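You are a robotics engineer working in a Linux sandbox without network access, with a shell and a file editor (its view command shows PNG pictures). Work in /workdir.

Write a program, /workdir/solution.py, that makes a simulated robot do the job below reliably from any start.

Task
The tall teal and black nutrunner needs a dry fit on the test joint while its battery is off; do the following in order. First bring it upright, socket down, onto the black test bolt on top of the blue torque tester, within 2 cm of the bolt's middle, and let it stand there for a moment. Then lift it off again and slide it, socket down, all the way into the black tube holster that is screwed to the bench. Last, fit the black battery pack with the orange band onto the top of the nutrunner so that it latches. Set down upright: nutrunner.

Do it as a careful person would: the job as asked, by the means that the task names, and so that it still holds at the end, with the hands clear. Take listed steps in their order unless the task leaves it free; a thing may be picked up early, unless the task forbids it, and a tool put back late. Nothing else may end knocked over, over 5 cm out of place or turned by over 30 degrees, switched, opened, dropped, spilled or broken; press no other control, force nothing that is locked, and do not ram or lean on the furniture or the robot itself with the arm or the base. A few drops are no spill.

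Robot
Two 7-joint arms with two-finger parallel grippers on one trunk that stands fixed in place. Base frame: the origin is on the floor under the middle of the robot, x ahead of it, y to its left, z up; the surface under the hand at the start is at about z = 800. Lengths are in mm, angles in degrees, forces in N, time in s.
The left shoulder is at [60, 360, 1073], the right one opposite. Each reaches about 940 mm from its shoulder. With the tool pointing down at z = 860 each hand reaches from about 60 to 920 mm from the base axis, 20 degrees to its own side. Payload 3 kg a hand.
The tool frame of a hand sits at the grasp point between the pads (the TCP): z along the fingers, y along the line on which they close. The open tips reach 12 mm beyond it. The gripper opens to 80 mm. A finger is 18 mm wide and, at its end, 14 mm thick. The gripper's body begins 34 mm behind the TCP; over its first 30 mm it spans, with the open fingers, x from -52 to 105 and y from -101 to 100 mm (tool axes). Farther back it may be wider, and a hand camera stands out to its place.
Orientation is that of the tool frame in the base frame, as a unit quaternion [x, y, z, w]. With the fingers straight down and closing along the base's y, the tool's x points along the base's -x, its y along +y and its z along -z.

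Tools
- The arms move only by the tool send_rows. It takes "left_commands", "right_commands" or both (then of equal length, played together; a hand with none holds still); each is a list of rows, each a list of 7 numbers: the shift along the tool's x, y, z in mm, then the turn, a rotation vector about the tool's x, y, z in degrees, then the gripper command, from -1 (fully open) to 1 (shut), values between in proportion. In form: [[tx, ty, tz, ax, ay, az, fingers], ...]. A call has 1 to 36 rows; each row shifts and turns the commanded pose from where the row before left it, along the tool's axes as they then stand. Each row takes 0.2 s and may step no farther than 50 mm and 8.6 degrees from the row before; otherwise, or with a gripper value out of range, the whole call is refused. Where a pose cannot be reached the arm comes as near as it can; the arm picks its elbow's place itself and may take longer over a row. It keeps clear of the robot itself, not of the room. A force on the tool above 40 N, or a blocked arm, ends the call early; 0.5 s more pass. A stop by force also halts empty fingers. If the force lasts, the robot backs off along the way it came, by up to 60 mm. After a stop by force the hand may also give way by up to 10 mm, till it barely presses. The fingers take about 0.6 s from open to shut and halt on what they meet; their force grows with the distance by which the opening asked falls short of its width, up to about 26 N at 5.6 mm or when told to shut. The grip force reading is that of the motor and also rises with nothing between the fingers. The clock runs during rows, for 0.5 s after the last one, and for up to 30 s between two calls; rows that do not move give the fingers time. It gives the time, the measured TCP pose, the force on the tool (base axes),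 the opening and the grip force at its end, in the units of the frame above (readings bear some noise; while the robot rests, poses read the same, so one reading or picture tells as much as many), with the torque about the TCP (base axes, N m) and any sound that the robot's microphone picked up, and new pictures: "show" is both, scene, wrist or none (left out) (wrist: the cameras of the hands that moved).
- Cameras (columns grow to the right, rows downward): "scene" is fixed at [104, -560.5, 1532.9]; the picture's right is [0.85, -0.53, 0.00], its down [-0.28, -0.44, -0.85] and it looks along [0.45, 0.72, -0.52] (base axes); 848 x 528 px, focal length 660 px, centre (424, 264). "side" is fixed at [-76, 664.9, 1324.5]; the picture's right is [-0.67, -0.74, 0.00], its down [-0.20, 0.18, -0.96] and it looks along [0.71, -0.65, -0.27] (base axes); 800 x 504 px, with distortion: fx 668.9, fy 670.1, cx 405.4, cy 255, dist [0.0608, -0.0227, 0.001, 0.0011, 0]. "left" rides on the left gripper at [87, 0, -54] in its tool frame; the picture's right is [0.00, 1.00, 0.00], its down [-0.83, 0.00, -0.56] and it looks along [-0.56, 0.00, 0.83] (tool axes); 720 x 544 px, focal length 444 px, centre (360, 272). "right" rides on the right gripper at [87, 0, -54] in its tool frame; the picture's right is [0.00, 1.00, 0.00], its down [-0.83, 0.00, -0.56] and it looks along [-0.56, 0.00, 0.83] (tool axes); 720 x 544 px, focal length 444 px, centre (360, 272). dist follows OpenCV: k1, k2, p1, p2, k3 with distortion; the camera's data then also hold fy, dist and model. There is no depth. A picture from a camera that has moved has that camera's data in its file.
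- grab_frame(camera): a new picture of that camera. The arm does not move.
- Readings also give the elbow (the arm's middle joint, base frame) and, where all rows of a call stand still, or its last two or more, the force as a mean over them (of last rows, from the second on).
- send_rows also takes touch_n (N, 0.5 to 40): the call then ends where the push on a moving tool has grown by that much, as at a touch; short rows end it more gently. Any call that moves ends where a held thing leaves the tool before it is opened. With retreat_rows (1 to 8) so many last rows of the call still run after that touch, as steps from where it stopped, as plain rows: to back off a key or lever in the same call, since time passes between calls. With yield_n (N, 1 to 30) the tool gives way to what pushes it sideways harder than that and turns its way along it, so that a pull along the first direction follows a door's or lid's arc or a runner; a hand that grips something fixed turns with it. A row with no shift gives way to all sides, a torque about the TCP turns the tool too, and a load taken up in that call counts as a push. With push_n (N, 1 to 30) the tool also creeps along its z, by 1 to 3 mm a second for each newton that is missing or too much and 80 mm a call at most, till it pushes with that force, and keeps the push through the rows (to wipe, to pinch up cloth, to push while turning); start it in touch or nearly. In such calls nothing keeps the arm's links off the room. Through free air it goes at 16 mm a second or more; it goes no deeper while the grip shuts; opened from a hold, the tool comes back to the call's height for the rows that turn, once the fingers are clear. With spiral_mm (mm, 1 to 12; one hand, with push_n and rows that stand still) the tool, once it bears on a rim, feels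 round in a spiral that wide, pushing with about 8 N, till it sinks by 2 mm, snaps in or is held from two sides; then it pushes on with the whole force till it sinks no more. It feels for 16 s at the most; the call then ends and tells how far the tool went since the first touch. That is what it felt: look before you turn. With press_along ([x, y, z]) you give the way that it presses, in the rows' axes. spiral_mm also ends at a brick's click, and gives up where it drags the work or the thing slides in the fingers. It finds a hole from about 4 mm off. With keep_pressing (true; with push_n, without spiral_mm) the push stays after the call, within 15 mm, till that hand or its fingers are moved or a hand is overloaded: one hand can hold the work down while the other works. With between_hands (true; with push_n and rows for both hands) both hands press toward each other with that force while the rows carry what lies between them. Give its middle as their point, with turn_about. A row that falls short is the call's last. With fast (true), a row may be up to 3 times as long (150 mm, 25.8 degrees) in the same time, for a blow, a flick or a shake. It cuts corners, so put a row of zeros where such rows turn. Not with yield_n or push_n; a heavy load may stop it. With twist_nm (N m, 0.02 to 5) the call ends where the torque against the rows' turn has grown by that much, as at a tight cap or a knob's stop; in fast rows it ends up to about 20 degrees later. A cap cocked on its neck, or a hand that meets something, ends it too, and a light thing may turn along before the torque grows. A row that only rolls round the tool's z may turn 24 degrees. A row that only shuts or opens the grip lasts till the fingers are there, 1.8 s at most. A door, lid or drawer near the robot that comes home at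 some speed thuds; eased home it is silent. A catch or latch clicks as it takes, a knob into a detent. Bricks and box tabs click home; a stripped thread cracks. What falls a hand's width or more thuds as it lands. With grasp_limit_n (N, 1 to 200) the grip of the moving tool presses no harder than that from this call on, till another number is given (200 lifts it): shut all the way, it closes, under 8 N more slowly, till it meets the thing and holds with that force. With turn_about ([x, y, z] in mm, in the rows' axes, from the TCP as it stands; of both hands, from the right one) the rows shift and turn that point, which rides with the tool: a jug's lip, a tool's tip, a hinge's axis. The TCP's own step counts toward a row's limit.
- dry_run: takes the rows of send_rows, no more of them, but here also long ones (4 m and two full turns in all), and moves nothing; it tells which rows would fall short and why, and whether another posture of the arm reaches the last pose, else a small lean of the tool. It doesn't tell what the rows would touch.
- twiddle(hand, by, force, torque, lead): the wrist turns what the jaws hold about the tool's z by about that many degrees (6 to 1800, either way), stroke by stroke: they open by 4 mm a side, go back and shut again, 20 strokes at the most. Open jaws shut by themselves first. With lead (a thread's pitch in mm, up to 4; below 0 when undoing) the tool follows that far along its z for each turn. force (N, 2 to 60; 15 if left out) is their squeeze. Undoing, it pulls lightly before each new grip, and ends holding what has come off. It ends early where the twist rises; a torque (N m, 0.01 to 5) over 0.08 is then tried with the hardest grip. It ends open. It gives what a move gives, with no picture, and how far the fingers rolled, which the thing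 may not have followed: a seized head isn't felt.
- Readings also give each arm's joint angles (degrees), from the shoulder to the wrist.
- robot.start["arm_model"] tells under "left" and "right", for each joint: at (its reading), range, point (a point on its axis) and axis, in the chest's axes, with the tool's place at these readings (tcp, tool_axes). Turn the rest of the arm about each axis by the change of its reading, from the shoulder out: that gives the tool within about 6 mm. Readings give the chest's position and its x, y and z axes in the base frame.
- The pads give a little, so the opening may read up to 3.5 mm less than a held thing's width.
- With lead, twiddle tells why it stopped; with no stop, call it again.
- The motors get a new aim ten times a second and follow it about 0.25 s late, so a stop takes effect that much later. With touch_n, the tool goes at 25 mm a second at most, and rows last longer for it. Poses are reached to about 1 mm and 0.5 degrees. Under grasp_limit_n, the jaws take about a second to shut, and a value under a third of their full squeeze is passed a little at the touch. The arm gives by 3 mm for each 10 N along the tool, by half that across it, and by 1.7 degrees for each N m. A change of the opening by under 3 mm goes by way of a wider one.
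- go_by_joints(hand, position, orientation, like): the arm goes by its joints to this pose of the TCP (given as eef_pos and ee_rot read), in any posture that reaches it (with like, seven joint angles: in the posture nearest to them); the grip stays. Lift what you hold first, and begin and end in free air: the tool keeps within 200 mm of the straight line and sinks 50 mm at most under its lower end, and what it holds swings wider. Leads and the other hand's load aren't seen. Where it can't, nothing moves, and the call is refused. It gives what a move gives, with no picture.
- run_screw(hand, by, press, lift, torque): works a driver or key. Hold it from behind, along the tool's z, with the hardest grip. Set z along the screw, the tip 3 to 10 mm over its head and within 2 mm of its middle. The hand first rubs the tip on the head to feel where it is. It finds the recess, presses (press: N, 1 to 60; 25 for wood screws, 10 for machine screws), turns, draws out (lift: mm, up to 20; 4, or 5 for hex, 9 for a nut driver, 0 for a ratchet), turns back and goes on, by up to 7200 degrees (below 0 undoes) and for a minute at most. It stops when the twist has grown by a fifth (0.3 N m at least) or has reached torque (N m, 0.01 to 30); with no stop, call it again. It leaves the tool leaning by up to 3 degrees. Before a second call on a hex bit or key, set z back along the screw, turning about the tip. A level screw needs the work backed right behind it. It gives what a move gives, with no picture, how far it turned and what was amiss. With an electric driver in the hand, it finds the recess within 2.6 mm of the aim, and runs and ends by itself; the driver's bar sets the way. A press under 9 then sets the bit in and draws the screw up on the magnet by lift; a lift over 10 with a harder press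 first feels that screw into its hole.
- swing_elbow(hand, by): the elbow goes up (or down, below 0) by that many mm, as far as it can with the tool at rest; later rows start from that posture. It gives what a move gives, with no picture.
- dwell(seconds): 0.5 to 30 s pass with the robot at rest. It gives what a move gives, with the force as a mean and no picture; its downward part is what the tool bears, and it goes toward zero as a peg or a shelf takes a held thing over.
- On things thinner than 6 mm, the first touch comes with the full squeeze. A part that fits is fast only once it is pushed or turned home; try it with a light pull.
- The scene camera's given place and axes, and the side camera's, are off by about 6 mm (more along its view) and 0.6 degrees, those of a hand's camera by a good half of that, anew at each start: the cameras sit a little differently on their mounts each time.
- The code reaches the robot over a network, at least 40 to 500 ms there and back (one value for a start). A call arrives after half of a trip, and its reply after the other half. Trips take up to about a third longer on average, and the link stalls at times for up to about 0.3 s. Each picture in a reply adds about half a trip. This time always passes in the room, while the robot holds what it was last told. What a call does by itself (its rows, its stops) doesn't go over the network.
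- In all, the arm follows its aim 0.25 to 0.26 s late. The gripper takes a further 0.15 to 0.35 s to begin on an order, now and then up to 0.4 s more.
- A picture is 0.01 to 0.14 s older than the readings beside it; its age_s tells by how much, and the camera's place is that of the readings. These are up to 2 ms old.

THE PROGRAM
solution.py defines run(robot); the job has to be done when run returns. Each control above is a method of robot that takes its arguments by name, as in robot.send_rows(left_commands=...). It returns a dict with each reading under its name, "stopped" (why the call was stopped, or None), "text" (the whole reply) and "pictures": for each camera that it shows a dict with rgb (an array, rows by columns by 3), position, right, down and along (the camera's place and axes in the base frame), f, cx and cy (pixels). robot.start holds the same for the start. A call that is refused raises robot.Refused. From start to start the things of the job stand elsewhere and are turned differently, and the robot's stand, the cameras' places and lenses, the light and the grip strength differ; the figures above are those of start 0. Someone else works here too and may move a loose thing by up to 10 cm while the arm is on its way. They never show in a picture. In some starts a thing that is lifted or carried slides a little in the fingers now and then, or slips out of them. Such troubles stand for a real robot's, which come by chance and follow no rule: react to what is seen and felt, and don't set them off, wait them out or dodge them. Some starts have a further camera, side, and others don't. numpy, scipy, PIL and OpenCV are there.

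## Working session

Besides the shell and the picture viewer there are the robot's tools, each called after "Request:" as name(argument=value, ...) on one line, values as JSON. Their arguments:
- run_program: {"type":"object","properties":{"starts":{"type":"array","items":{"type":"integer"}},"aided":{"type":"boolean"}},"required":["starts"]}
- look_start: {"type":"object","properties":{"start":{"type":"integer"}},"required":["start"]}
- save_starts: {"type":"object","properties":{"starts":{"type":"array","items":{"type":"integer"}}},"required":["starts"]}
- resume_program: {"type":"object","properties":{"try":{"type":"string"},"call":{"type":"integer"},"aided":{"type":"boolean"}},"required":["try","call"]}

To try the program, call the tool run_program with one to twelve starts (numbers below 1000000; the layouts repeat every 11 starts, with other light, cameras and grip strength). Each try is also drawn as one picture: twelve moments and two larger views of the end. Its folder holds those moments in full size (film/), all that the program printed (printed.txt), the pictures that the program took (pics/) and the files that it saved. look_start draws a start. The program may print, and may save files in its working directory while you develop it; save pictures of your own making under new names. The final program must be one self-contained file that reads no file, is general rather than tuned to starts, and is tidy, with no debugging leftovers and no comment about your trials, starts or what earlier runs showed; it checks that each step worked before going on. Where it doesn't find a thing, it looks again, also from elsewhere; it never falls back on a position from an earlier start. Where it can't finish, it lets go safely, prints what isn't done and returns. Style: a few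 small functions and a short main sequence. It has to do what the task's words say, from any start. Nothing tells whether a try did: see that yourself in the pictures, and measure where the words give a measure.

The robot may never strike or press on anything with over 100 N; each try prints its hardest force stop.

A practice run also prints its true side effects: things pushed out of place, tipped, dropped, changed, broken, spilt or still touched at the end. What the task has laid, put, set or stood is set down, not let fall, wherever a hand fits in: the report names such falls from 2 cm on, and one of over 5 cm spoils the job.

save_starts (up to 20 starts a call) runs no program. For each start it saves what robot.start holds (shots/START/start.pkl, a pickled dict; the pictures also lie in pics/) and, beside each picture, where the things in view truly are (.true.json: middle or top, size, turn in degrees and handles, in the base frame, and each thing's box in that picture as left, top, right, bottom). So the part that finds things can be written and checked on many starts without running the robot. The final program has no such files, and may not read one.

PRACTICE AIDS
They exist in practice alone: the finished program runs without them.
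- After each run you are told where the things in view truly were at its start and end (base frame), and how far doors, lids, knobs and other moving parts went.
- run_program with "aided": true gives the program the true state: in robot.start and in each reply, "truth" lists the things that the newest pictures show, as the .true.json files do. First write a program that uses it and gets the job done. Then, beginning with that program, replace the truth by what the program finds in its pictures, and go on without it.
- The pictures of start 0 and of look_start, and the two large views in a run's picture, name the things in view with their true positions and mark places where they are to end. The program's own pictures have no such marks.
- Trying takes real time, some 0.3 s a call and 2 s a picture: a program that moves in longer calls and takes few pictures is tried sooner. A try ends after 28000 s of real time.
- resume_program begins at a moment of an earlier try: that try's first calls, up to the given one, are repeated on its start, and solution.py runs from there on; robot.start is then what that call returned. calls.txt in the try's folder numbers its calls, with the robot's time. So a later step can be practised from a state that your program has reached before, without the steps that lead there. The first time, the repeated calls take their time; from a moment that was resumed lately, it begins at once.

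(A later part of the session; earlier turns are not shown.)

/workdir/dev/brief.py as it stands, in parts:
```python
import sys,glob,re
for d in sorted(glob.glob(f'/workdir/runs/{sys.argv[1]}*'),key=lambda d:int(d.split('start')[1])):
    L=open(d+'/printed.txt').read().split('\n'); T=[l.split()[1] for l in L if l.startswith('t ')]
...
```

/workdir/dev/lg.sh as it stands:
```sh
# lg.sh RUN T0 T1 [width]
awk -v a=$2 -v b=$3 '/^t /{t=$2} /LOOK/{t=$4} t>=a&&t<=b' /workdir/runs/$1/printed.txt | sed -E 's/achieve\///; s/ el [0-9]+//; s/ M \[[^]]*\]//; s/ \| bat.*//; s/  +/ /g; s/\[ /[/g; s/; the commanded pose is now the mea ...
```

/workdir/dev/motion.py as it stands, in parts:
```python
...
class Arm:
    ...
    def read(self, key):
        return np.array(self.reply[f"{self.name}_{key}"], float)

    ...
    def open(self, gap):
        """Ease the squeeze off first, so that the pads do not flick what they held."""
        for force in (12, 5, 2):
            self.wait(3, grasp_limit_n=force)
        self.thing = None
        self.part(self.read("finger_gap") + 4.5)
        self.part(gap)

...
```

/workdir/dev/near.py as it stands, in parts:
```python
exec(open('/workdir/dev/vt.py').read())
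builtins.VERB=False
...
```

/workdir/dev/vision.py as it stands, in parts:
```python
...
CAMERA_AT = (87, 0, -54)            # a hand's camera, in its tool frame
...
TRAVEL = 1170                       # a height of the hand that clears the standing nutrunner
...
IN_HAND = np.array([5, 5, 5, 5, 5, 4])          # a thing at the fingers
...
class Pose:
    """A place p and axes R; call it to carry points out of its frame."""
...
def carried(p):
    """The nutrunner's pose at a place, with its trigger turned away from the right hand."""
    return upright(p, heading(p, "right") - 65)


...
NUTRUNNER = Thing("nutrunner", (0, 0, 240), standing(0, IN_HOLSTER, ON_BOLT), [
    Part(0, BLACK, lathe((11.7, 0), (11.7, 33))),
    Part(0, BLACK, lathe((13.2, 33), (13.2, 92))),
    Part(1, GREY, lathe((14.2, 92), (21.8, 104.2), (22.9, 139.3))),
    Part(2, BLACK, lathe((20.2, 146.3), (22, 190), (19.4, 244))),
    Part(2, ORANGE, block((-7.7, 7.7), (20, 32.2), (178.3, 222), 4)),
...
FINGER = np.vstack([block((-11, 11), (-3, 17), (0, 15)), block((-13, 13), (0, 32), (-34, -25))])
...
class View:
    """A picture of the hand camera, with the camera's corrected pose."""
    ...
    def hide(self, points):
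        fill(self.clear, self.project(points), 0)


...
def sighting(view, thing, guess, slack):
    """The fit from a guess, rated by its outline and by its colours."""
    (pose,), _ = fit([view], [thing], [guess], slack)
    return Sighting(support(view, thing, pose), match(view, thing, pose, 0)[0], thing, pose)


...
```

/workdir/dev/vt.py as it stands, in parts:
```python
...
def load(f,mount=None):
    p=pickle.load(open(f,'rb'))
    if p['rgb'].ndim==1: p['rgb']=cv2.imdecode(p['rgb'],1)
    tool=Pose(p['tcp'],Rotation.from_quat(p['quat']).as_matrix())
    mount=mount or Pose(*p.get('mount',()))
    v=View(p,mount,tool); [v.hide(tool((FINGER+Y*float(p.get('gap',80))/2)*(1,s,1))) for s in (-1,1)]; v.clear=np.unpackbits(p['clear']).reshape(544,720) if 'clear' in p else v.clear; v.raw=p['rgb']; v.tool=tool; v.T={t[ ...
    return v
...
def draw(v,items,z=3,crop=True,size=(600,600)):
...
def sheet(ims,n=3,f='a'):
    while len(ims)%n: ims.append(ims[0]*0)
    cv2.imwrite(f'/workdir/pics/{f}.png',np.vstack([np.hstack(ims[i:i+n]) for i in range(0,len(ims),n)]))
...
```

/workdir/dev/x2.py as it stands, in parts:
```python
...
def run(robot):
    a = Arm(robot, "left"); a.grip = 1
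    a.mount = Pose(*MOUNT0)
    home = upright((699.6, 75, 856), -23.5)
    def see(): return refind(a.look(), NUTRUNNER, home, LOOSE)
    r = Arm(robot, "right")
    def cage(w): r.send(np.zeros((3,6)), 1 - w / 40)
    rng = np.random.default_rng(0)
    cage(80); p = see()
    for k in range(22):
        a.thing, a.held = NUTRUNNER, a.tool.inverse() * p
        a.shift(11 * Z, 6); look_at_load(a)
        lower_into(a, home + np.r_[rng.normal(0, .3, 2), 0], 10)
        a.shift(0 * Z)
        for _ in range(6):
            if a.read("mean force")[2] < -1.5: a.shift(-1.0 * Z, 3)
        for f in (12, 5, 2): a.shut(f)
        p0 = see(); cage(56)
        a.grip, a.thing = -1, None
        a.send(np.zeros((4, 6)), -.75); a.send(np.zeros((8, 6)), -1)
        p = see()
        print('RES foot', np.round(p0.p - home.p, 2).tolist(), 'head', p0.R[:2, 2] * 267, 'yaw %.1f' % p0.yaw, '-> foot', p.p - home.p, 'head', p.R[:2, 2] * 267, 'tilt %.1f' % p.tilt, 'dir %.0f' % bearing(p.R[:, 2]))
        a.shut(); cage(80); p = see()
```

Request:
run_program(starts=[100,101,102,103,104,105,106,107,108,109,110])

```text
start 100: the program ran to its end; ended at 491 s after 199 calls; force stops 1, the hardest at 40 N; side effects: none; picture: runs/044_start100/film.png
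truly, at the start (base frame, mm): cordless nutrunner middle [606.0, 155.0, 940.0], turned -34.0 degrees; torque tester middle [680.0, 125.0, 826.0], turned -90.0 degrees; tool holster top [720.0, 270.0, 812.0], turned -90.0 degrees; nutrunner trigger middle [621.0, 177.0, 1000.0], slid to -0.0 (shut 0.0, open 6.0); left nest clamp middle [705.0, -269.0, 882.0], turned to 0.0 degrees (shut 0.0, open 100.0); alignment pin middle [645.0, -200.0, 827.0], turned -70.0 degrees; alignment pin middle [645.0, -165.0, 827.0], turned -90.0 degrees; flange bolt middle [645.0, -85.0, 826.0], turned -44.0 degrees; flange bolt middle [680.0, -85.0, 826.0], turned 25.0 degrees; flange bolt middle [645.0, -40.0, 826.0], turned -67.0 degrees; flange bolt middle [680.0, -40.0, 826.0], turned 2.0 degrees; flange bolt middle [715.0, -40.0, 826.0], turned 71.0 degrees; bolt tray middle [680.0, -40.0, 818.0], turned -90.0 degrees; flange bolt middle [645.0, 5.0, 826.0], turned -90.0 degrees; battery pack middle [480.0, -100.0, 826.0], turned -90.0 degrees; flange bolt middle [680.0, 5.0, 826.0], turned -21.0 degrees
truly, at the end (base frame, mm): cordless nutrunner middle [721.0, 271.0, 955.0], turned -22.0 degrees; torque tester middle [680.0, 125.0, 826.0], turned -90.0 degrees; tool holster top [720.0, 270.0, 812.0], turned -90.0 degrees; battery pack middle [723.0, 272.0, 1121.0], turned -22.0 degrees; direction switch middle [747.0, 255.0, 1077.0], slid to 0.0 (shut 0.0, open 12.0); nutrunner trigger middle [732.0, 296.0, 1015.0], slid to -0.0 (shut 0.0, open 6.0); seat pan middle [729.0, -510.0, 843.0], turned -90.0 degrees; left nest clamp middle [705.0, -269.0, 882.0], turned to 0.0 degrees (shut 0.0, open 100.0); right nest clamp middle [705.0, -751.0, 882.0], turned to 0.0 degrees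 (shut 0.0, open 100.0); pallet switch middle [675.0, 455.0, 882.0], turned to 0.0 degrees (shut 0.0, open 90.0); test bolt middle [700.0, 125.0, 856.0], turned to 0.0 degrees (shut 0.0, open 790.0); emergency stop button middle [770.0, 440.0, 898.0], slid to 0.0 (shut 0.0, open 8.0); alignment pin middle [645.0, -200.0, 827.0], turned -70.0 degrees
truly, parts that move: nutrunner trigger slides from 0 (shut) to 6 (open) mm: -0 at the start, -0 to -0 on the way, -0 at the end; left nest clamp turns from 0 (shut) to 100 (open) degrees: 0 at the start, 0 to 0 on the way, 0 at the end; right nest clamp turns from 0 (shut) to 100 (open) degrees: 0 at the start, 0 to 0 on the way, 0 at the end; direction switch slides from 0 (shut) to 12 (open) mm: 0 at the start, 0 to 0 on the way, 0 at the end; test bolt turns from 0 (shut) to 790 (open) degrees: 0 at the start, 0 to 0 on the way, 0 at the end; pallet switch turns from 0 (shut) to 90 (open) degrees: 0 at the start, 0 to 0 on the way, 0 at the end; emergency stop button slides from 0 (shut) to 8 (open) mm: 0 at the start, 0 to 0 on the way, 0 at the end; scanner trigger slides from 0 (shut) to 4 (open) mm: -0 at the start, -0 to -0 on the way, -0 at the end
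Trouble: the left hand did not get where it was sent.

start 101: the program ran to its end; ended at 365 s after 139 calls; force stops 0; side effects: none; picture: runs/044_start101/film.png
truly, at the start (base frame, mm): cordless nutrunner middle [357.0, 190.0, 940.0], turned 133.0 degrees; torque tester middle [630.0, 75.0, 826.0], turned -90.0 degrees; tool holster top [670.0, 220.0, 812.0], turned -90.0 degrees; direction switch middle [341.0, 216.0, 1062.0], slid to 0.0 (shut 0.0, open 12.0); nutrunner trigger middle [337.0, 172.0, 1000.0], slid to -0.0 (shut 0.0, open 6.0); battery pack middle [430.0, -150.0, 826.0], turned -90.0 degrees; flange bolt middle [595.0, -90.0, 826.0], turned -67.0 degrees; flange bolt middle [595.0, -135.0, 826.0], turned -44.0 degrees; flange bolt middle [595.0, -45.0, 826.0], turned -90.0 degrees; pallet switch middle [625.0, 405.0, 882.0], turned to 0.0 degrees (shut 0.0, open 90.0); flange bolt middle [630.0, -90.0, 826.0], turned 2.0 degrees
truly, at the end (base frame, mm): cordless nutrunner middle [671.0, 221.0, 955.0], turned -22.0 degrees; torque tester middle [630.0, 75.0, 826.0], turned -90.0 degrees; tool holster top [670.0, 220.0, 812.0], turned -90.0 degrees; battery pack middle [672.0, 223.0, 1121.0], turned -21.0 degrees; direction switch middle [697.0, 206.0, 1077.0], slid to 0.0 (shut 0.0, open 12.0); nutrunner trigger middle [681.0, 247.0, 1015.0], slid to -0.0 (shut 0.0, open 6.0); left nest clamp middle [655.0, -319.0, 882.0], turned to 0.0 degrees (shut 0.0, open 100.0); seat pan middle [679.0, -560.0, 843.0], turned -90.0 degrees; alignment pin middle [595.0, -250.0, 827.0], turned -70.0 degrees; pallet switch middle [625.0, 405.0, 882.0], turned to 0.0 degrees (shut 0.0, open 90.0); alignment pin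 middle [595.0, -215.0, 827.0], turned -90.0 degrees; right nest clamp middle [655.0, -801.0, 882.0], turned to 0.0 degrees (shut 0.0, open 100.0); emergency stop button middle [720.0, 390.0, 898.0], slid to 0.0 (shut 0.0, open 8.0); test bolt middle [650.0, 75.0, 856.0], turned to 0.0 degrees (shut 0.0, open 790.0)
truly, parts that move: direction switch slides from 0 (shut) to 12 (open) mm: 0 at the start, 0 to 0.1 on the way, 0 at the end; nutrunner trigger slides from 0 (shut) to 6 (open) mm: -0 at the start, -0 to -0 on the way, -0 at the end; pallet switch turns from 0 (shut) to 90 (open) degrees: 0 at the start, 0 to 0 on the way, 0 at the end; left nest clamp turns from 0 (shut) to 100 (open) degrees: 0 at the start, 0 to 0 on the way, 0 at the end; right nest clamp turns from 0 (shut) to 100 (open) degrees: 0 at the start, 0 to 0 on the way, 0 at the end; test bolt turns from 0 (shut) to 790 (open) degrees: 0 at the start, 0 to 0 on the way, 0 at the end; emergency stop button slides from 0 (shut) to 8 (open) mm: 0 at the start, 0 to 0 on the way, 0 at the end; scanner trigger slides from 0 (shut) to 4 (open) mm: -0 at the start, -0 to -0 on the way, -0 at the end

start 102: the program ran to its end; ended at 377 s after 167 calls; force stops 0; side effects: none; picture: runs/044_start102/film.png
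truly, at the start (base frame, mm): cordless nutrunner middle [489.0, 30.0, 940.0], turned 113.0 degrees; torque tester middle [730.0, 75.0, 826.0], turned -90.0 degrees; tool holster top [770.0, 220.0, 812.0], turned -90.0 degrees; direction switch middle [483.0, 59.0, 1062.0], slid to 0.0 (shut 0.0, open 12.0); nutrunner trigger middle [464.0, 19.0, 1000.0], slid to -0.0 (shut 0.0, open 6.0); left nest clamp middle [755.0, -319.0, 882.0], turned to 0.0 degrees (shut 0.0, open 100.0)
truly, at the end (base frame, mm): cordless nutrunner middle [771.0, 220.0, 956.0], turned -26.0 degrees; torque tester middle [730.0, 75.0, 826.0], turned -90.0 degrees; tool holster top [770.0, 220.0, 812.0], turned -90.0 degrees; battery pack middle [774.0, 220.0, 1122.0], turned -25.0 degrees; nutrunner trigger middle [784.0, 245.0, 1016.0], slid to -0.0 (shut 0.0, open 6.0); left nest clamp middle [755.0, -319.0, 882.0], turned to 0.0 degrees (shut 0.0, open 100.0); seat pan middle [779.0, -560.0, 843.0], turned -90.0 degrees; pallet switch middle [725.0, 405.0, 882.0], turned to 0.0 degrees (shut 0.0, open 90.0); alignment pin middle [695.0, -250.0, 827.0], turned -70.0 degrees; test bolt middle [750.0, 75.0, 856.0], turned to 0.0 degrees (shut 0.0, open 790.0); emergency stop button middle [820.0, 390.0, 898.0], slid to 0.0 (shut 0.0, open 8.0); alignment pin middle [695.0, -215.0, 827.0], turned -90.0 degrees
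truly, parts that move: direction switch slides from 0 (shut) to 12 (open) mm: 0 at the start, 0 to 0.2 on the way, 0 at the end; nutrunner trigger slides from 0 (shut) to 6 (open) mm: -0 at the start, -0 to -0 on the way, -0 at the end; left nest clamp turns from 0 (shut) to 100 (open) degrees: 0 at the start, 0 to 0 on the way, 0 at the end; right nest clamp turns from 0 (shut) to 100 (open) degrees: 0 at the start, 0 to 0 on the way, 0 at the end; test bolt turns from 0 (shut) to 790 (open) degrees: 0 at the start, 0 to 0 on the way, 0 at the end; pallet switch turns from 0 (shut) to 90 (open) degrees: 0 at the start, 0 to 0 on the way, 0 at the end; emergency stop button slides from 0 (shut) to 8 (open) mm: 0 at the start, 0 to 0 on the way, 0 at the end; scanner trigger slides from 0 (shut) to 4 (open) mm: -0 at the start, -0 to -0 on the way, -0 at the end

start 103: the program ran to its end; ended at 434 s after 164 calls; force stops 0; side effects: none; picture: runs/044_start103/film.png
truly, at the start (base frame, mm): cordless nutrunner middle [399.0, 296.0, 940.0], turned -179.0 degrees; torque tester middle [680.0, 125.0, 826.0], turned -90.0 degrees; tool holster top [720.0, 270.0, 812.0], turned -90.0 degrees; direction switch middle [369.0, 301.0, 1062.0], slid to 0.0 (shut 0.0, open 12.0); nutrunner trigger middle [399.0, 269.0, 1000.0], slid to -0.0 (shut 0.0, open 6.0); pallet switch middle [675.0, 455.0, 882.0], turned to 0.0 degrees (shut 0.0, open 90.0)
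truly, at the end (base frame, mm): cordless nutrunner middle [721.0, 270.0, 954.0], turned -22.0 degrees; torque tester middle [680.0, 125.0, 826.0], turned -90.0 degrees; tool holster top [720.0, 270.0, 812.0], turned -90.0 degrees; battery pack middle [723.0, 270.0, 1120.0], turned -22.0 degrees; direction switch middle [748.0, 253.0, 1076.0], slid to 0.0 (shut 0.0, open 12.0); nutrunner trigger middle [732.0, 295.0, 1014.0], slid to -0.0 (shut 0.0, open 6.0); seat pan middle [729.0, -510.0, 843.0], turned -90.0 degrees; left nest clamp middle [705.0, -270.0, 882.0], turned to 0.0 degrees (shut 0.0, open 100.0); right nest clamp middle [705.0, -751.0, 882.0], turned to 0.0 degrees (shut 0.0, open 100.0); pallet switch middle [675.0, 455.0, 882.0], turned to 0.0 degrees (shut 0.0, open 90.0); test bolt middle [700.0, 125.0, 856.0], turned to 0.2 degrees (shut 0.0, open 790.0); emergency stop button middle [770.0, 440.0, 898.0], slid to 0.0 (shut 0.0, open 8.0); alignment pin middle [645.0, -200.0, 827.0], turned -70.0 degrees
truly, parts that move: direction switch slides from 0 (shut) to 12 (open) mm: 0 at the start, 0 to 0.1 on the way, 0 at the end; nutrunner trigger slides from 0 (shut) to 6 (open) mm: -0 at the start, -0 to -0 on the way, -0 at the end; pallet switch turns from 0 (shut) to 90 (open) degrees: 0 at the start, 0 to 0 on the way, 0 at the end; left nest clamp turns from 0 (shut) to 100 (open) degrees: 0 at the start, 0 to 0 on the way, 0 at the end; right nest clamp turns from 0 (shut) to 100 (open) degrees: 0 at the start, 0 to 0 on the way, 0 at the end; test bolt turns from 0 (shut) to 790 (open) degrees: 0 at the start, 0 to 0.2 on the way, 0.2 at the end; emergency stop button slides from 0 (shut) to 8 (open) mm: 0 at the start, 0 to 0 on the way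, 0 at the end; scanner trigger slides from 0 (shut) to 4 (open) mm: -0 at the start, -0 to -0 on the way, -0 at the end

start 104: the program ran to its end; ended at 340 s after 141 calls; force stops 0; side effects: none; picture: runs/044_start104/film.png
truly, at the start (base frame, mm): cordless nutrunner middle [582.0, 83.0, 940.0], turned 170.0 degrees; torque tester middle [730.0, 125.0, 826.0], turned -90.0 degrees; tool holster top [770.0, 270.0, 812.0], turned -90.0 degrees; direction switch middle [554.0, 94.0, 1062.0], slid to 0.0 (shut 0.0, open 12.0); nutrunner trigger middle [577.0, 56.0, 1000.0], slid to -0.0 (shut 0.0, open 6.0)
truly, at the end (base frame, mm): cordless nutrunner middle [771.0, 271.0, 955.0], turned -23.0 degrees; torque tester middle [730.0, 125.0, 826.0], turned -90.0 degrees; tool holster top [770.0, 270.0, 812.0], turned -90.0 degrees; battery pack middle [772.0, 273.0, 1121.0], turned -23.0 degrees; direction switch middle [797.0, 255.0, 1077.0], slid to 0.1 (shut 0.0, open 12.0); nutrunner trigger middle [782.0, 297.0, 1014.0], slid to -0.0 (shut 0.0, open 6.0); seat pan middle [779.0, -510.0, 843.0], turned -90.0 degrees; left nest clamp middle [755.0, -270.0, 882.0], turned to 0.0 degrees (shut 0.0, open 100.0); pallet switch middle [725.0, 455.0, 882.0], turned to 0.0 degrees (shut 0.0, open 90.0); right nest clamp middle [755.0, -751.0, 882.0], turned to 0.0 degrees (shut 0.0, open 100.0); emergency stop button middle [820.0, 440.0, 898.0], slid to 0.0 (shut 0.0, open 8.0); test bolt middle [750.0, 125.0, 856.0], turned to 0.0 degrees (shut 0.0, open 790.0); alignment pin middle [695.0, -200.0, 827.0], turned -70.0 degrees
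truly, parts that move: direction switch slides from 0 (shut) to 12 (open) mm: 0 at the start, 0 to 0.1 on the way, 0.1 at the end; nutrunner trigger slides from 0 (shut) to 6 (open) mm: -0 at the start, -0 to -0 on the way, -0 at the end; left nest clamp turns from 0 (shut) to 100 (open) degrees: 0 at the start, 0 to 0 on the way, 0 at the end; right nest clamp turns from 0 (shut) to 100 (open) degrees: 0 at the start, 0 to 0 on the way, 0 at the end; test bolt turns from 0 (shut) to 790 (open) degrees: 0 at the start, 0 to 0 on the way, 0 at the end; pallet switch turns from 0 (shut) to 90 (open) degrees: 0 at the start, 0 to 0 on the way, 0 at the end; emergency stop button slides from 0 (shut) to 8 (open) mm: 0 at the start, 0 to 0 on the way, 0 at the end; scanner trigger slides from 0 (shut) to 4 (open) mm: -0 at the start, -0 to -0 on the way, -0 at the end

start 105: the program ran to its end; ended at 385 s after 159 calls; force stops 0; side effects: none; picture: runs/044_start105/film.png
truly, at the start (base frame, mm): cordless nutrunner middle [490.0, -26.0, 940.0], turned 139.0 degrees; torque tester middle [680.0, 25.0, 826.0], turned -90.0 degrees; tool holster top [720.0, 170.0, 812.0], turned -90.0 degrees; direction switch middle [471.0, -2.0, 1062.0], slid to 0.0 (shut 0.0, open 12.0); nutrunner trigger middle [472.0, -47.0, 1000.0], slid to -0.0 (shut 0.0, open 6.0); pallet switch middle [675.0, 355.0, 882.0], turned to 0.0 degrees (shut 0.0, open 90.0); emergency stop button middle [770.0, 340.0, 898.0], slid to 0.0 (shut 0.0, open 8.0); battery pack middle [480.0, -200.0, 826.0], turned -90.0 degrees; left nest clamp middle [705.0, -370.0, 882.0], turned to 0.0 degrees (shut 0.0, open 100.0)
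truly, at the end (base frame, mm): cordless nutrunner middle [721.0, 170.0, 953.0], turned -24.0 degrees; torque tester middle [680.0, 25.0, 826.0], turned -90.0 degrees; tool holster top [720.0, 170.0, 812.0], turned -90.0 degrees; battery pack middle [723.0, 171.0, 1119.0], turned -23.0 degrees; direction switch middle [747.0, 154.0, 1075.0], slid to 0.5 (shut 0.0, open 12.0); nutrunner trigger middle [733.0, 195.0, 1013.0], slid to -0.0 (shut 0.0, open 6.0); left nest clamp middle [705.0, -370.0, 882.0], turned to 0.0 degrees (shut 0.0, open 100.0); seat pan middle [729.0, -610.0, 843.0], turned -90.0 degrees; alignment pin middle [645.0, -265.0, 827.0], turned -90.0 degrees; pallet switch middle [675.0, 355.0, 882.0], turned to 0.0 degrees (shut 0.0, open 90.0); emergency stop button middle [770.0, 340.0, 898.0], slid to 0.0 (shut 0.0, open 8.0); test bolt middle [700.0, 25.0, 856.0], turned to 0.0 degrees (shut 0.0, open 790.0); flange bolt middle [645.0, -185.0, 826.0], turned -44.0 degrees; flange bolt middle [680.0, -185.0, 826.0], turned 25.0 degrees
truly, parts that move: direction switch slides from 0 (shut) to 12 (open) mm: 0 at the start, 0 to 0.5 on the way, 0.5 at the end; nutrunner trigger slides from 0 (shut) to 6 (open) mm: -0 at the start, -0 to -0 on the way, -0 at the end; pallet switch turns from 0 (shut) to 90 (open) degrees: 0 at the start, 0 to 0 on the way, 0 at the end; emergency stop button slides from 0 (shut) to 8 (open) mm: 0 at the start, 0 to 0 on the way, 0 at the end; left nest clamp turns from 0 (shut) to 100 (open) degrees: 0 at the start, 0 to 0 on the way, 0 at the end; test bolt turns from 0 (shut) to 790 (open) degrees: 0 at the start, 0 to 0 on the way, 0 at the end; scanner trigger slides from 0 (shut) to 4 (open) mm: -0 at the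 start, -0 to -0 on the way, -0 at the end; slide switch turns from 0 (shut) to 90 (open) degrees: 0 at the start, 0 to 0 on the way, 0 at the end

start 106: the program ran to its end; ended at 510 s after 193 calls; force stops 0; side effects: none; picture: runs/044_start106/film.png
truly, at the start (base frame, mm): cordless nutrunner middle [444.0, 192.0, 940.0], turned -100.0 degrees; torque tester middle [680.0, 75.0, 826.0], turned -90.0 degrees; tool holster top [720.0, 220.0, 812.0], turned -90.0 degrees; direction switch middle [433.0, 164.0, 1062.0], slid to 0.0 (shut 0.0, open 12.0); nutrunner trigger middle [471.0, 187.0, 1000.0], slid to -0.0 (shut 0.0, open 6.0); pallet switch middle [675.0, 405.0, 882.0], turned to 0.0 degrees (shut 0.0, open 90.0); slide switch middle [675.0, 495.0, 882.0], turned to 0.0 degrees (shut 0.0, open 90.0); emergency stop button middle [770.0, 390.0, 898.0], slid to 0.0 (shut 0.0, open 8.0)
truly, at the end (base frame, mm): cordless nutrunner middle [721.0, 221.0, 954.0], turned -23.0 degrees; torque tester middle [680.0, 75.0, 826.0], turned -90.0 degrees; tool holster top [720.0, 220.0, 812.0], turned -90.0 degrees; battery pack middle [722.0, 222.0, 1120.0], turned -22.0 degrees; direction switch middle [747.0, 205.0, 1076.0], slid to 0.0 (shut 0.0, open 12.0); nutrunner trigger middle [732.0, 246.0, 1014.0], slid to -0.0 (shut 0.0, open 6.0); left nest clamp middle [705.0, -320.0, 882.0], turned to 0.0 degrees (shut 0.0, open 100.0); seat pan middle [729.0, -560.0, 843.0], turned -90.0 degrees; alignment pin middle [645.0, -250.0, 827.0], turned -70.0 degrees; pallet switch middle [675.0, 405.0, 882.0], turned to 0.0 degrees (shut 0.0, open 90.0); alignment pin middle [645.0, -215.0, 827.0], turned -90.0 degrees;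 emergency stop button middle [770.0, 390.0, 898.0], slid to 0.0 (shut 0.0, open 8.0); test bolt middle [700.0, 75.0, 856.0], turned to 0.0 degrees (shut 0.0, open 790.0); right nest clamp middle [705.0, -801.0, 882.0], turned to 0.0 degrees (shut 0.0, open 100.0)
truly, parts that move: direction switch slides from 0 (shut) to 12 (open) mm: 0 at the start, 0 to 0.1 on the way, 0 at the end; nutrunner trigger slides from 0 (shut) to 6 (open) mm: -0 at the start, -0 to -0 on the way, -0 at the end; pallet switch turns from 0 (shut) to 90 (open) degrees: 0 at the start, 0 to 0 on the way, 0 at the end; slide switch turns from 0 (shut) to 90 (open) degrees: 0 at the start, 0 to 0 on the way, 0 at the end; emergency stop button slides from 0 (shut) to 8 (open) mm: 0 at the start, 0 to 0 on the way, 0 at the end; left nest clamp turns from 0 (shut) to 100 (open) degrees: 0 at the start, 0 to 0 on the way, 0 at the end; right nest clamp turns from 0 (shut) to 100 (open) degrees: 0 at the start, 0 to 0 on the way, 0 at the end; test bolt turns from 0 (shut) to 790 (open) degrees: 0 at the start, 0 to 0 on the way, 0 at the end
Trouble: the battery slipped out of the left hand.
Trouble: the battery slipped out of the left hand.

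start 107: the program ran to its end; ended at 375 s after 141 calls; force stops 0; side effects: none; picture: runs/044_start107/film.png
truly, at the start (base frame, mm): cordless nutrunner middle [450.0, -23.0, 940.0], turned 119.0 degrees; torque tester middle [680.0, 75.0, 826.0], turned -90.0 degrees; tool holster top [720.0, 220.0, 812.0], turned -90.0 degrees; direction switch middle [441.0, 6.0, 1062.0], slid to 0.0 (shut 0.0, open 12.0); nutrunner trigger middle [426.0, -36.0, 1000.0], slid to -0.0 (shut 0.0, open 6.0)
truly, at the end (base frame, mm): cordless nutrunner middle [719.0, 221.0, 954.0], turned -23.0 degrees; torque tester middle [680.0, 75.0, 826.0], turned -90.0 degrees; tool holster top [720.0, 220.0, 812.0], turned -90.0 degrees; battery pack middle [718.0, 223.0, 1120.0], turned -23.0 degrees; direction switch middle [743.0, 205.0, 1076.0], slid to 0.1 (shut 0.0, open 12.0); nutrunner trigger middle [730.0, 247.0, 1014.0], slid to -0.0 (shut 0.0, open 6.0); left nest clamp middle [705.0, -319.0, 882.0], turned to 0.0 degrees (shut 0.0, open 100.0); seat pan middle [729.0, -560.0, 843.0], turned -90.0 degrees; alignment pin middle [645.0, -250.0, 827.0], turned -70.0 degrees; pallet switch middle [675.0, 405.0, 882.0], turned to 0.0 degrees (shut 0.0, open 90.0); alignment pin middle [645.0, -215.0, 827.0], turned -90.0 degrees; emergency stop button middle [770.0, 390.0, 898.0], slid to 0.0 (shut 0.0, open 8.0); test bolt middle [700.0, 75.0, 856.0], turned to -0.0 degrees (shut 0.0, open 790.0); right nest clamp middle [705.0, -801.0, 882.0], turned to 0.0 degrees (shut 0.0, open 100.0)
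truly, parts that move: direction switch slides from 0 (shut) to 12 (open) mm: 0 at the start, 0 to 0.1 on the way, 0.1 at the end; nutrunner trigger slides from 0 (shut) to 6 (open) mm: -0 at the start, -0 to -0 on the way, -0 at the end; left nest clamp turns from 0 (shut) to 100 (open) degrees: 0 at the start, 0 to 0 on the way, 0 at the end; right nest clamp turns from 0 (shut) to 100 (open) degrees: 0 at the start, 0 to 0 on the way, 0 at the end; test bolt turns from 0 (shut) to 790 (open) degrees: 0 at the start, 0 to 0 on the way, -0 at the end; pallet switch turns from 0 (shut) to 90 (open) degrees: 0 at the start, 0 to 0 on the way, 0 at the end; emergency stop button slides from 0 (shut) to 8 (open) mm: 0 at the start, 0 to 0 on the way, 0 at the end; scanner trigger slides from 0 (shut) to 4 (open) mm: -0 at the start, -0 to -0 on the way, -0 at the end

start 108: the program ran to its end; ended at 686 s after 274 calls; force stops 0; side effects: none; picture: runs/044_start108/film.png
truly, at the start (base frame, mm): cordless nutrunner middle [543.0, 344.0, 940.0], turned -151.0 degrees; torque tester middle [730.0, 125.0, 826.0], turned -90.0 degrees; tool holster top [770.0, 270.0, 812.0], turned -90.0 degrees; direction switch middle [514.0, 335.0, 1062.0], slid to 0.0 (shut 0.0, open 12.0); nutrunner trigger middle [556.0, 320.0, 1000.0], slid to -0.0 (shut 0.0, open 6.0)
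truly, at the end (base frame, mm): cordless nutrunner middle [771.0, 271.0, 955.0], turned -23.0 degrees; torque tester middle [730.0, 125.0, 826.0], turned -90.0 degrees; tool holster top [770.0, 270.0, 812.0], turned -90.0 degrees; battery pack middle [772.0, 272.0, 1121.0], turned -23.0 degrees; direction switch middle [796.0, 255.0, 1077.0], slid to 0.0 (shut 0.0, open 12.0); nutrunner trigger middle [781.0, 296.0, 1014.0], slid to -0.0 (shut 0.0, open 6.0); seat pan middle [779.0, -510.0, 843.0], turned -90.0 degrees; left nest clamp middle [755.0, -270.0, 882.0], turned to 0.0 degrees (shut 0.0, open 100.0); pallet switch middle [725.0, 455.0, 882.0], turned to 0.0 degrees (shut 0.0, open 90.0); right nest clamp middle [755.0, -751.0, 882.0], turned to 0.0 degrees (shut 0.0, open 100.0); test bolt middle [750.0, 125.0, 856.0], turned to -0.0 degrees (shut 0.0, open 790.0); emergency stop button middle [820.0, 440.0, 898.0], slid to 0.0 (shut 0.0, open 8.0); alignment pin middle [695.0, -200.0, 827.0], turned -70.0 degrees
truly, parts that move: direction switch slides from 0 (shut) to 12 (open) mm: 0 at the start, 0 to 0.1 on the way, 0 at the end; nutrunner trigger slides from 0 (shut) to 6 (open) mm: -0 at the start, -0 to -0 on the way, -0 at the end; left nest clamp turns from 0 (shut) to 100 (open) degrees: 0 at the start, 0 to 0 on the way, 0 at the end; right nest clamp turns from 0 (shut) to 100 (open) degrees: 0 at the start, 0 to 0 on the way, 0 at the end; test bolt turns from 0 (shut) to 790 (open) degrees: 0 at the start, 0 to 0 on the way, -0 at the end; pallet switch turns from 0 (shut) to 90 (open) degrees: 0 at the start, 0 to 0 on the way, 0 at the end; emergency stop button slides from 0 (shut) to 8 (open) mm: 0 at the start, 0 to 0 on the way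, 0 at the end; scanner trigger slides from 0 (shut) to 4 (open) mm: -0 at the start, -0 to -0 on the way, -0 at the end
Trouble: the nutrunner slipped out of the left hand.
Trouble: the nutrunner slipped out of the left hand.
Trouble: the battery slipped out of the left hand.

start 109: the program ran to its end; ended at 484 s after 152 calls; force stops 0; side effects: none; picture: runs/044_start109/film.png
truly, at the start (base frame, mm): cordless nutrunner middle [586.0, 94.0, 940.0], turned -107.0 degrees; torque tester middle [680.0, 75.0, 826.0], turned -90.0 degrees; tool holster top [720.0, 220.0, 812.0], turned -90.0 degrees; direction switch middle [572.0, 68.0, 1062.0], slid to 0.0 (shut 0.0, open 12.0); nutrunner trigger middle [612.0, 86.0, 1000.0], slid to -0.0 (shut 0.0, open 6.0); pallet switch middle [675.0, 405.0, 882.0], turned to 0.0 degrees (shut 0.0, open 90.0); emergency stop button middle [770.0, 390.0, 898.0], slid to 0.0 (shut 0.0, open 8.0); slide switch middle [675.0, 495.0, 882.0], turned to 0.0 degrees (shut 0.0, open 90.0); reset button middle [765.0, 495.0, 876.0], slid to -0.0 (shut 0.0, open 4.0); clamp switch middle [675.0, 585.0, 882.0], turned to 0.0 degrees (shut 0.0, open 90.0)
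truly, at the end (base frame, mm): cordless nutrunner middle [721.0, 221.0, 954.0], turned -23.0 degrees; torque tester middle [680.0, 75.0, 826.0], turned -90.0 degrees; tool holster top [720.0, 220.0, 812.0], turned -90.0 degrees; battery pack middle [722.0, 223.0, 1120.0], turned -23.0 degrees; direction switch middle [746.0, 206.0, 1076.0], slid to 0.1 (shut 0.0, open 12.0); nutrunner trigger middle [732.0, 247.0, 1013.0], slid to -0.0 (shut 0.0, open 6.0); left nest clamp middle [705.0, -319.0, 882.0], turned to 0.0 degrees (shut 0.0, open 100.0); seat pan middle [729.0, -560.0, 843.0], turned -90.0 degrees; alignment pin middle [645.0, -250.0, 827.0], turned -70.0 degrees; pallet switch middle [675.0, 405.0, 882.0], turned to 0.0 degrees (shut 0.0, open 90.0); alignment pin middle [645.0, -215.0, 827.0], turned -90.0 degrees; emergency stop button middle [770.0, 390.0, 898.0], slid to 0.0 (shut 0.0, open 8.0); test bolt middle [700.0, 75.0, 856.0], turned to 0.0 degrees (shut 0.0, open 790.0); right nest clamp middle [705.0, -801.0, 882.0], turned to 0.0 degrees (shut 0.0, open 100.0)
truly, parts that move: direction switch slides from 0 (shut) to 12 (open) mm: 0 at the start, 0 to 0.1 on the way, 0.1 at the end; nutrunner trigger slides from 0 (shut) to 6 (open) mm: -0 at the start, -0 to -0 on the way, -0 at the end; pallet switch turns from 0 (shut) to 90 (open) degrees: 0 at the start, 0 to 0 on the way, 0 at the end; emergency stop button slides from 0 (shut) to 8 (open) mm: 0 at the start, 0 to 0 on the way, 0 at the end; slide switch turns from 0 (shut) to 90 (open) degrees: 0 at the start, 0 to 0 on the way, 0 at the end; reset button slides from 0 (shut) to 4 (open) mm: -0 at the start, -0 to -0 on the way, -0 at the end; clamp switch turns from 0 (shut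) to 90 (open) degrees: 0 at the start, 0 to 0 on the way, 0 at the end; left nest clamp turns from 0 (shut) to 100 (open) degrees: 0 at the start, 0 to 0 on the way, 0 at the end

start 110: the program ran to its end; ended at 351 s after 144 calls; force stops 0; side effects: none; picture: runs/044_start110/film.png
truly, at the start (base frame, mm): cordless nutrunner middle [418.0, 140.0, 940.0], turned -103.0 degrees; torque tester middle [680.0, 75.0, 826.0], turned -90.0 degrees; tool holster top [720.0, 220.0, 812.0], turned -90.0 degrees; direction switch middle [405.0, 113.0, 1062.0], slid to 0.0 (shut 0.0, open 12.0); nutrunner trigger middle [444.0, 134.0, 1000.0], slid to -0.0 (shut 0.0, open 6.0); pallet switch middle [675.0, 405.0, 882.0], turned to 0.0 degrees (shut 0.0, open 90.0); emergency stop button middle [770.0, 390.0, 898.0], slid to 0.0 (shut 0.0, open 8.0); slide switch middle [675.0, 495.0, 882.0], turned to 0.0 degrees (shut 0.0, open 90.0); battery pack middle [480.0, -150.0, 826.0], turned -90.0 degrees
truly, at the end (base frame, mm): cordless nutrunner middle [721.0, 221.0, 955.0], turned -23.0 degrees; torque tester middle [680.0, 75.0, 826.0], turned -90.0 degrees; tool holster top [720.0, 220.0, 812.0], turned -90.0 degrees; battery pack middle [723.0, 222.0, 1121.0], turned -23.0 degrees; direction switch middle [747.0, 205.0, 1077.0], slid to 0.0 (shut 0.0, open 12.0); nutrunner trigger middle [732.0, 246.0, 1015.0], slid to -0.0 (shut 0.0, open 6.0); left nest clamp middle [705.0, -320.0, 882.0], turned to 0.0 degrees (shut 0.0, open 100.0); seat pan middle [729.0, -560.0, 843.0], turned -90.0 degrees; alignment pin middle [645.0, -250.0, 827.0], turned -70.0 degrees; pallet switch middle [675.0, 405.0, 882.0], turned to 0.0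 degrees (shut 0.0, open 90.0); alignment pin middle [645.0, -215.0, 827.0], turned -90.0 degrees; emergency stop button middle [770.0, 390.0, 898.0], slid to 0.0 (shut 0.0, open 8.0); test bolt middle [700.0, 75.0, 856.0], turned to -0.0 degrees (shut 0.0, open 790.0)
truly, parts that move: direction switch slides from 0 (shut) to 12 (open) mm: 0 at the start, 0 to 0.1 on the way, 0 at the end; nutrunner trigger slides from 0 (shut) to 6 (open) mm: -0 at the start, -0 to -0 on the way, -0 at the end; pallet switch turns from 0 (shut) to 90 (open) degrees: 0 at the start, 0 to 0 on the way, 0 at the end; emergency stop button slides from 0 (shut) to 8 (open) mm: 0 at the start, 0 to 0 on the way, 0 at the end; slide switch turns from 0 (shut) to 90 (open) degrees: 0 at the start, 0 to 0 on the way, 0 at the end; left nest clamp turns from 0 (shut) to 100 (open) degrees: 0 at the start, 0 to 0 on the way, 0 at the end; test bolt turns from 0 (shut) to 790 (open) degrees: 0 at the start, 0 to 0 on the way, -0 at the end; scanner trigger slides from 0 (shut) to 4 (open) mm: -0 at the start, -0 to -0 on the way, -0 at the end
```

```bash
cd /workdir; ls runs/044_start100 runs/044_start100/pics | head -30; sed -n 1,60p runs/044_start100/calls.txt | cut -c1-170; echo; sh dev/lg.sh 043_start39 60 100 260
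```

```text
runs/044_start100:
calls.txt
film
film.png
pics
printed.txt
solution.py

runs/044_start100/pics:
000_left.json
000_left.png
000_right.json
000_right.png
000_scene.json
000_scene.png
000_side.json
000_side.png
005_left.json
005_left.png
008_left.json
008_left.png
010_left.json
010_left.png
014_left.json
014_left.png
017_left.json
017_left.png
021_left.json
021_left.png
027_left.json
1 1.5 s send_rows
2 6.2 s go_by_joints
3 9.1 s send_rows
4 10.1 s send_rows
5 25.3 s send_rows
6 26.2 s send_rows
7 30.3 s send_rows
8 31.2 s send_rows
9 37.0 s send_rows
10 37.9 s send_rows
11 42.2 s send_rows
12 43.2 s send_rows
13 46.0 s send_rows
14 49.9 s send_rows
15 50.7 s send_rows
16 53.6 s send_rows
17 57.5 s send_rows
18 59.6 s send_rows
19 62.1 s send_rows
20 63.1 s send_rows
21 65.2 s go_by_joints
22 67.7 s send_rows
23 71.0 s send_rows
24 72.9 s send_rows
25 75.7 s send_rows
26 76.6 s send_rows
27 79.3 s send_rows
28 82.0 s send_rows
29 82.9 s send_rows
30 85.6 s send_rows
31 88.1 s send_rows
32 89.0 s send_rows
33 91.7 s send_rows
34 94.7 s send_rows
35 96.8 s send_rows
36 98.3 s send_rows
37 100.1 s send_rows
38 101.6 s send_rows
39 102.9 s send_rows
40 104.4 s send_rows
41 106.0 s send_rows
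42 107.5 s send_rows
43 109.0 s send_rows
44 110.5 s send_rows
45 111.9 s send_rows
46 113.2 s send_rows
47 114.5 s send_rows
48 117.2 s send_rows
49 118.9 s send_rows
50 119.8 s send_rows
51 122.1 s send_rows
52 125.4 s send_rows
53 128.2 s go_by_joints
54 129.9 s send_rows
55 132.5 s send_rows
56 136.2 s dwell
57 137.2 s send_rows
58 140.4 s send_rows
59 141.3 s send_rows
60 144.1 s send_rows

t 62.1 dry_fit/take_hold/reach_for/move [489.2 -26.8 1114.7] yaw 140 F [0.1 0.1 -0. ] gap 79.8 0.0 
t 66.1 dry_fit/take_hold/reach_for/move [489.4 -27.1 1060.3] yaw 139 F [0. -0.2 0.1] gap 79.8 0.1 
t 68.4 dry_fit/lift_nutrunner/reach_for/hold/wait [489.7 -27. 1060. ] yaw 140 F [-0.1 0.2 0.5] gap 62.0 19.9 
t 75.2 lift_nutrunner/carry/move [490. -26.4 1060. ] yaw -27 F [0. -0.2 -0.1] gap 62.0 20.1 
 LOOK 6 t 76.3 dry_fit/lift_nutrunner/look_at_load | cor [490.0, -27.0, 940.0] -28.0 0
 near 0.90 0 [489.5 -26.5 799.6] yaw -27.3 tilt 0.2
 held [28.3 -0.2 258.9] 1.22
t 78.7 dry_fit/lift_nutrunner/post [439.5 -123.2 1009.8] yaw 62 F [0.2 -0.5 -0.8] gap 79.8 0.0 [38 -12 -24 164 128 69 -162]
t 81.3 lift_nutrunner/post/move [464.9 -76.6 989.7] yaw 63 F [0. -0.1 -0.1] gap 79.8 0.1 [41 -1 -20 157 135 72 -163]
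t 84.7 lift_nutrunner/post/move [490.2 -25.2 990.3] yaw 63 F [0.1 0.1 0.1] gap 79.8 0.2 [44 5 -16 149 142 69 -163]
t 86.9 dry_fit/post/part/wait [490.2 -25.3 990.3] yaw 63 F [0. 0.1 -0. ] gap 46.1 0.1 [44 5 -16 149 142 69 -163]
t 89.6 dry_fit/bring/carry/move [489.7 -25.1 1127.2] yaw -27 F [-0.6 0.7 0.7] gap 65.2 0.0 STOP ['stopped in row 6 (right hand): the force on the tool passed its limit at 40 N (the readings are from after the stop)'] | other F [-1.3 -1.9 -0.5] gap 46.9 [44 -4 
Trouble: the left hand did not get where it was sent.
t 92.3 clear_hand/put_down/move [488.8 -26.2 1175. ] yaw -27 F [-0.1 -0.1 -0.3] gap 0.1 15.8 | other F [-0.2 -0.1 -9.3] gap 47.2 [44 -12 -14 147 136 52 -154]
t 94.5 catch/hold/wait [489.4 -25.9 1104.5] yaw 63 F [0. 0. -8.5] gap 47.5 19.4 [44 -12 -14 147 136 52 -153]
t 97.2 catch/shift/move [489.6 -25.5 1199.9] yaw -27 F [0.1 0. -0.3] gap 0.1 15.5 
t 99.6 catch/part/wait [490. -25.5 1199.8] yaw -27 F [-0. 0.1 -0.1] gap 79.4 0.2 
```

View /workdir/runs/044_start100/film.png

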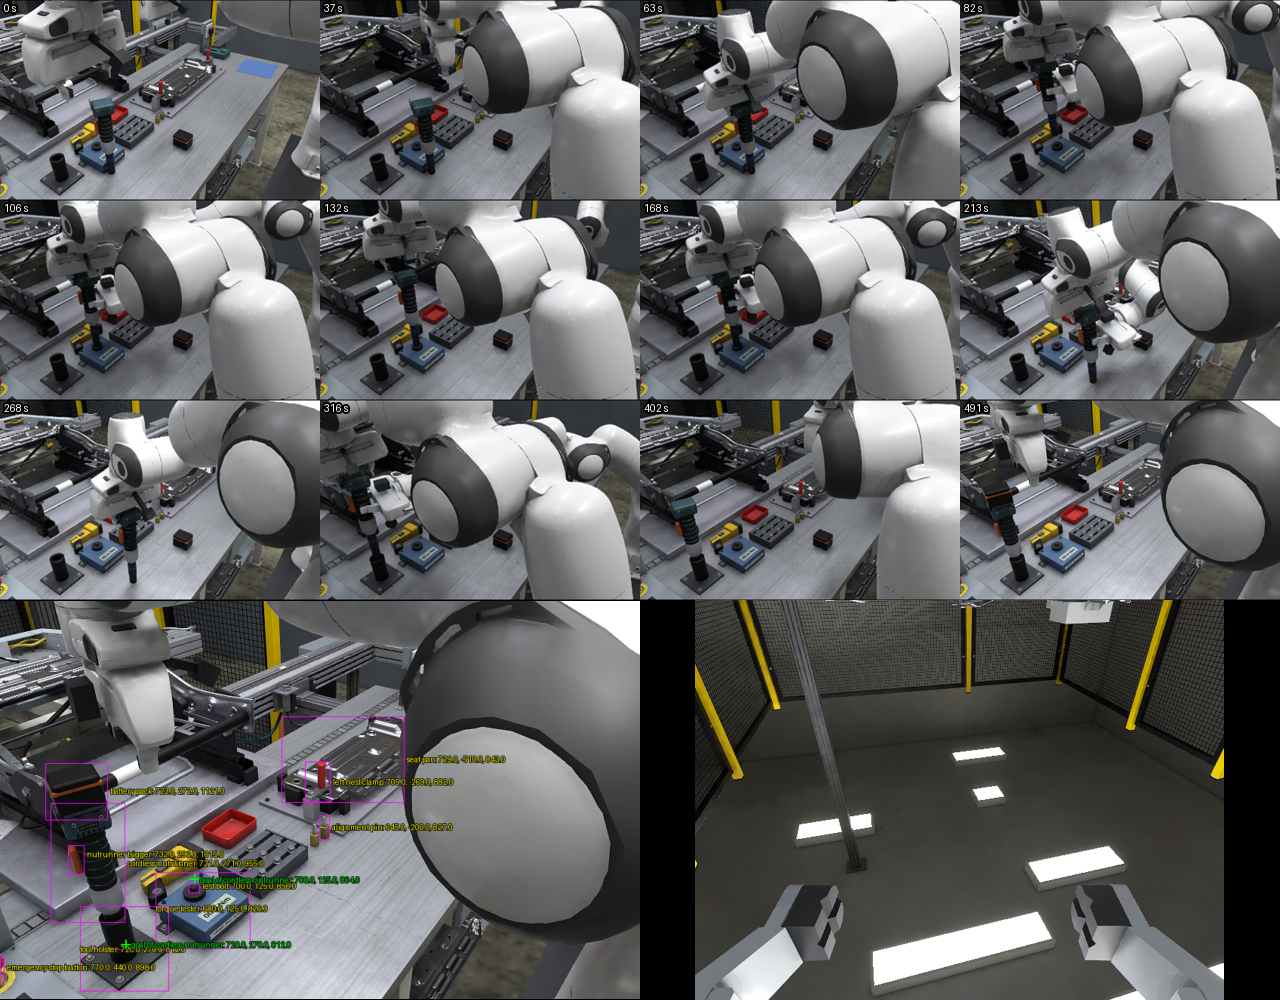

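```bash
cd /workdir; cat runs/044_start100/pics/005_left.json; cat > dev/boltcheck.py <<'E'
exec(open('/workdir/dev/vt.py').read())
builtins.VERB=False
SH={0:(0,0),1:(0,50),2:(-50,0),3:(50,0),4:(0,50),5:(50,50),6:(0,-50),7:(0,0),8:(0,0),9:(50,50),10:(0,0)}
CAM=np.array([[0,1,0],[-.83,0,-.56],[-.56,0,.83]]).T; CAM=Rotation.from_matrix(CAM).as_matrix()
ims=[]
for d in sorted(glob.glob(f'/workdir/runs/{sys.argv[1]}*')):
    s=int(d.split('start')[1]); C=[l.split() for l in open(d+'/calls.txt')]
    dw=[c for c in C if c[-1]=='dwell']
    if not dw: print(s,'no dwell'); continue
    n,t=int(dw[-1][0]),float(dw[-1][1])
    bolt=np.r_[np.add((700,75),SH[s%11]),854.7]; best=None
    for f in sorted(glob.glob(d+'/pics/*_left.json')):
        if int(f.split('/')[-1][:3])<=n: continue
        j=json.load(open(f)); R=Rotation.from_matrix(np.c_[j['right'],j['down'],j['along']]).as_matrix()@CAM.T
        tool=Pose(np.array(j['position'])-R@CAMERA_AT,R)
        if abs(tool.p[2]-TRAVEL)<3 and np.linalg.norm(tool.p[:2]-bolt[:2])<10:
            j['rgb']=cv2.imread(f[:-4]+'png')[:,:,::-1]; v=View(j,Pose(),tool); v.raw=j['rgb']
            [v.hide(tool((FINGER+Y*40)*(1,k,1))) for k in (-1,1)]
            g=sighting(v,NUTRUNNER,carried(bolt),IN_HAND)
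            if g.support>.7: best=g; break
    if not best: print(s,'NOT FOUND'); continue
    print(s,f[-13:-10],'dwell at',t,'support %.2f'%best.support,'foot-bolt',(best.pose.p-bolt).round(1),'tilt %.1f'%best.pose.tilt)
    im=draw(v,[],crop=False,size=(360,272)); cv2.putText(im,str(s),(5,20),0,.7,(0,255,255),2); ims.append(im)
sheet(ims,4)
E
python dev/boltcheck.py 044
```

```text
{"position": [357.8, 142.3, 1470.6], "right": [-0.0011, 1.0, -0.0014], "down": [0.969, 0.0014, 0.2469], "along": [0.2469, -0.0012, -0.969], "f": 443.6, "cx": 360.0, "cy": 272.0, "age_s": 0.02}100 079 dwell at 136.2 support 0.80 foot-bolt [-1.1 -1.1  3.7] tilt 0.3
101 076 dwell at 150.9 support 0.82 foot-bolt [-5.8  2.   4.5] tilt 0.3
102 108 dwell at 183.7 support 0.84 foot-bolt [-1.2 -1.6 -1.4] tilt 0.2
103 105 dwell at 196.9 support 0.85 foot-bolt [ 1.9 -0.   2.5] tilt 0.1
104 NOT FOUND
105 103 dwell at 177.6 support 0.85 foot-bolt [-1.3 -0.4 -1.5] tilt 0.3
106 088 dwell at 161.3 support 0.85 foot-bolt [-0.2 -1.  -1.3] tilt 0.1
107 080 dwell at 147.5 support 0.81 foot-bolt [1.1 1.2 4.9] tilt 0.2
108 190 dwell at 373.5 support 0.89 foot-bolt [-6.  -1.1 -2.2] tilt 0.6
109 082 dwell at 201.3 support 0.85 foot-bolt [-2.9 -6.3 -3.6] tilt 0.4
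110 077 dwell at 138.4 support 0.87 foot-bolt [2.3 1.5 2.5] tilt 0.5
```

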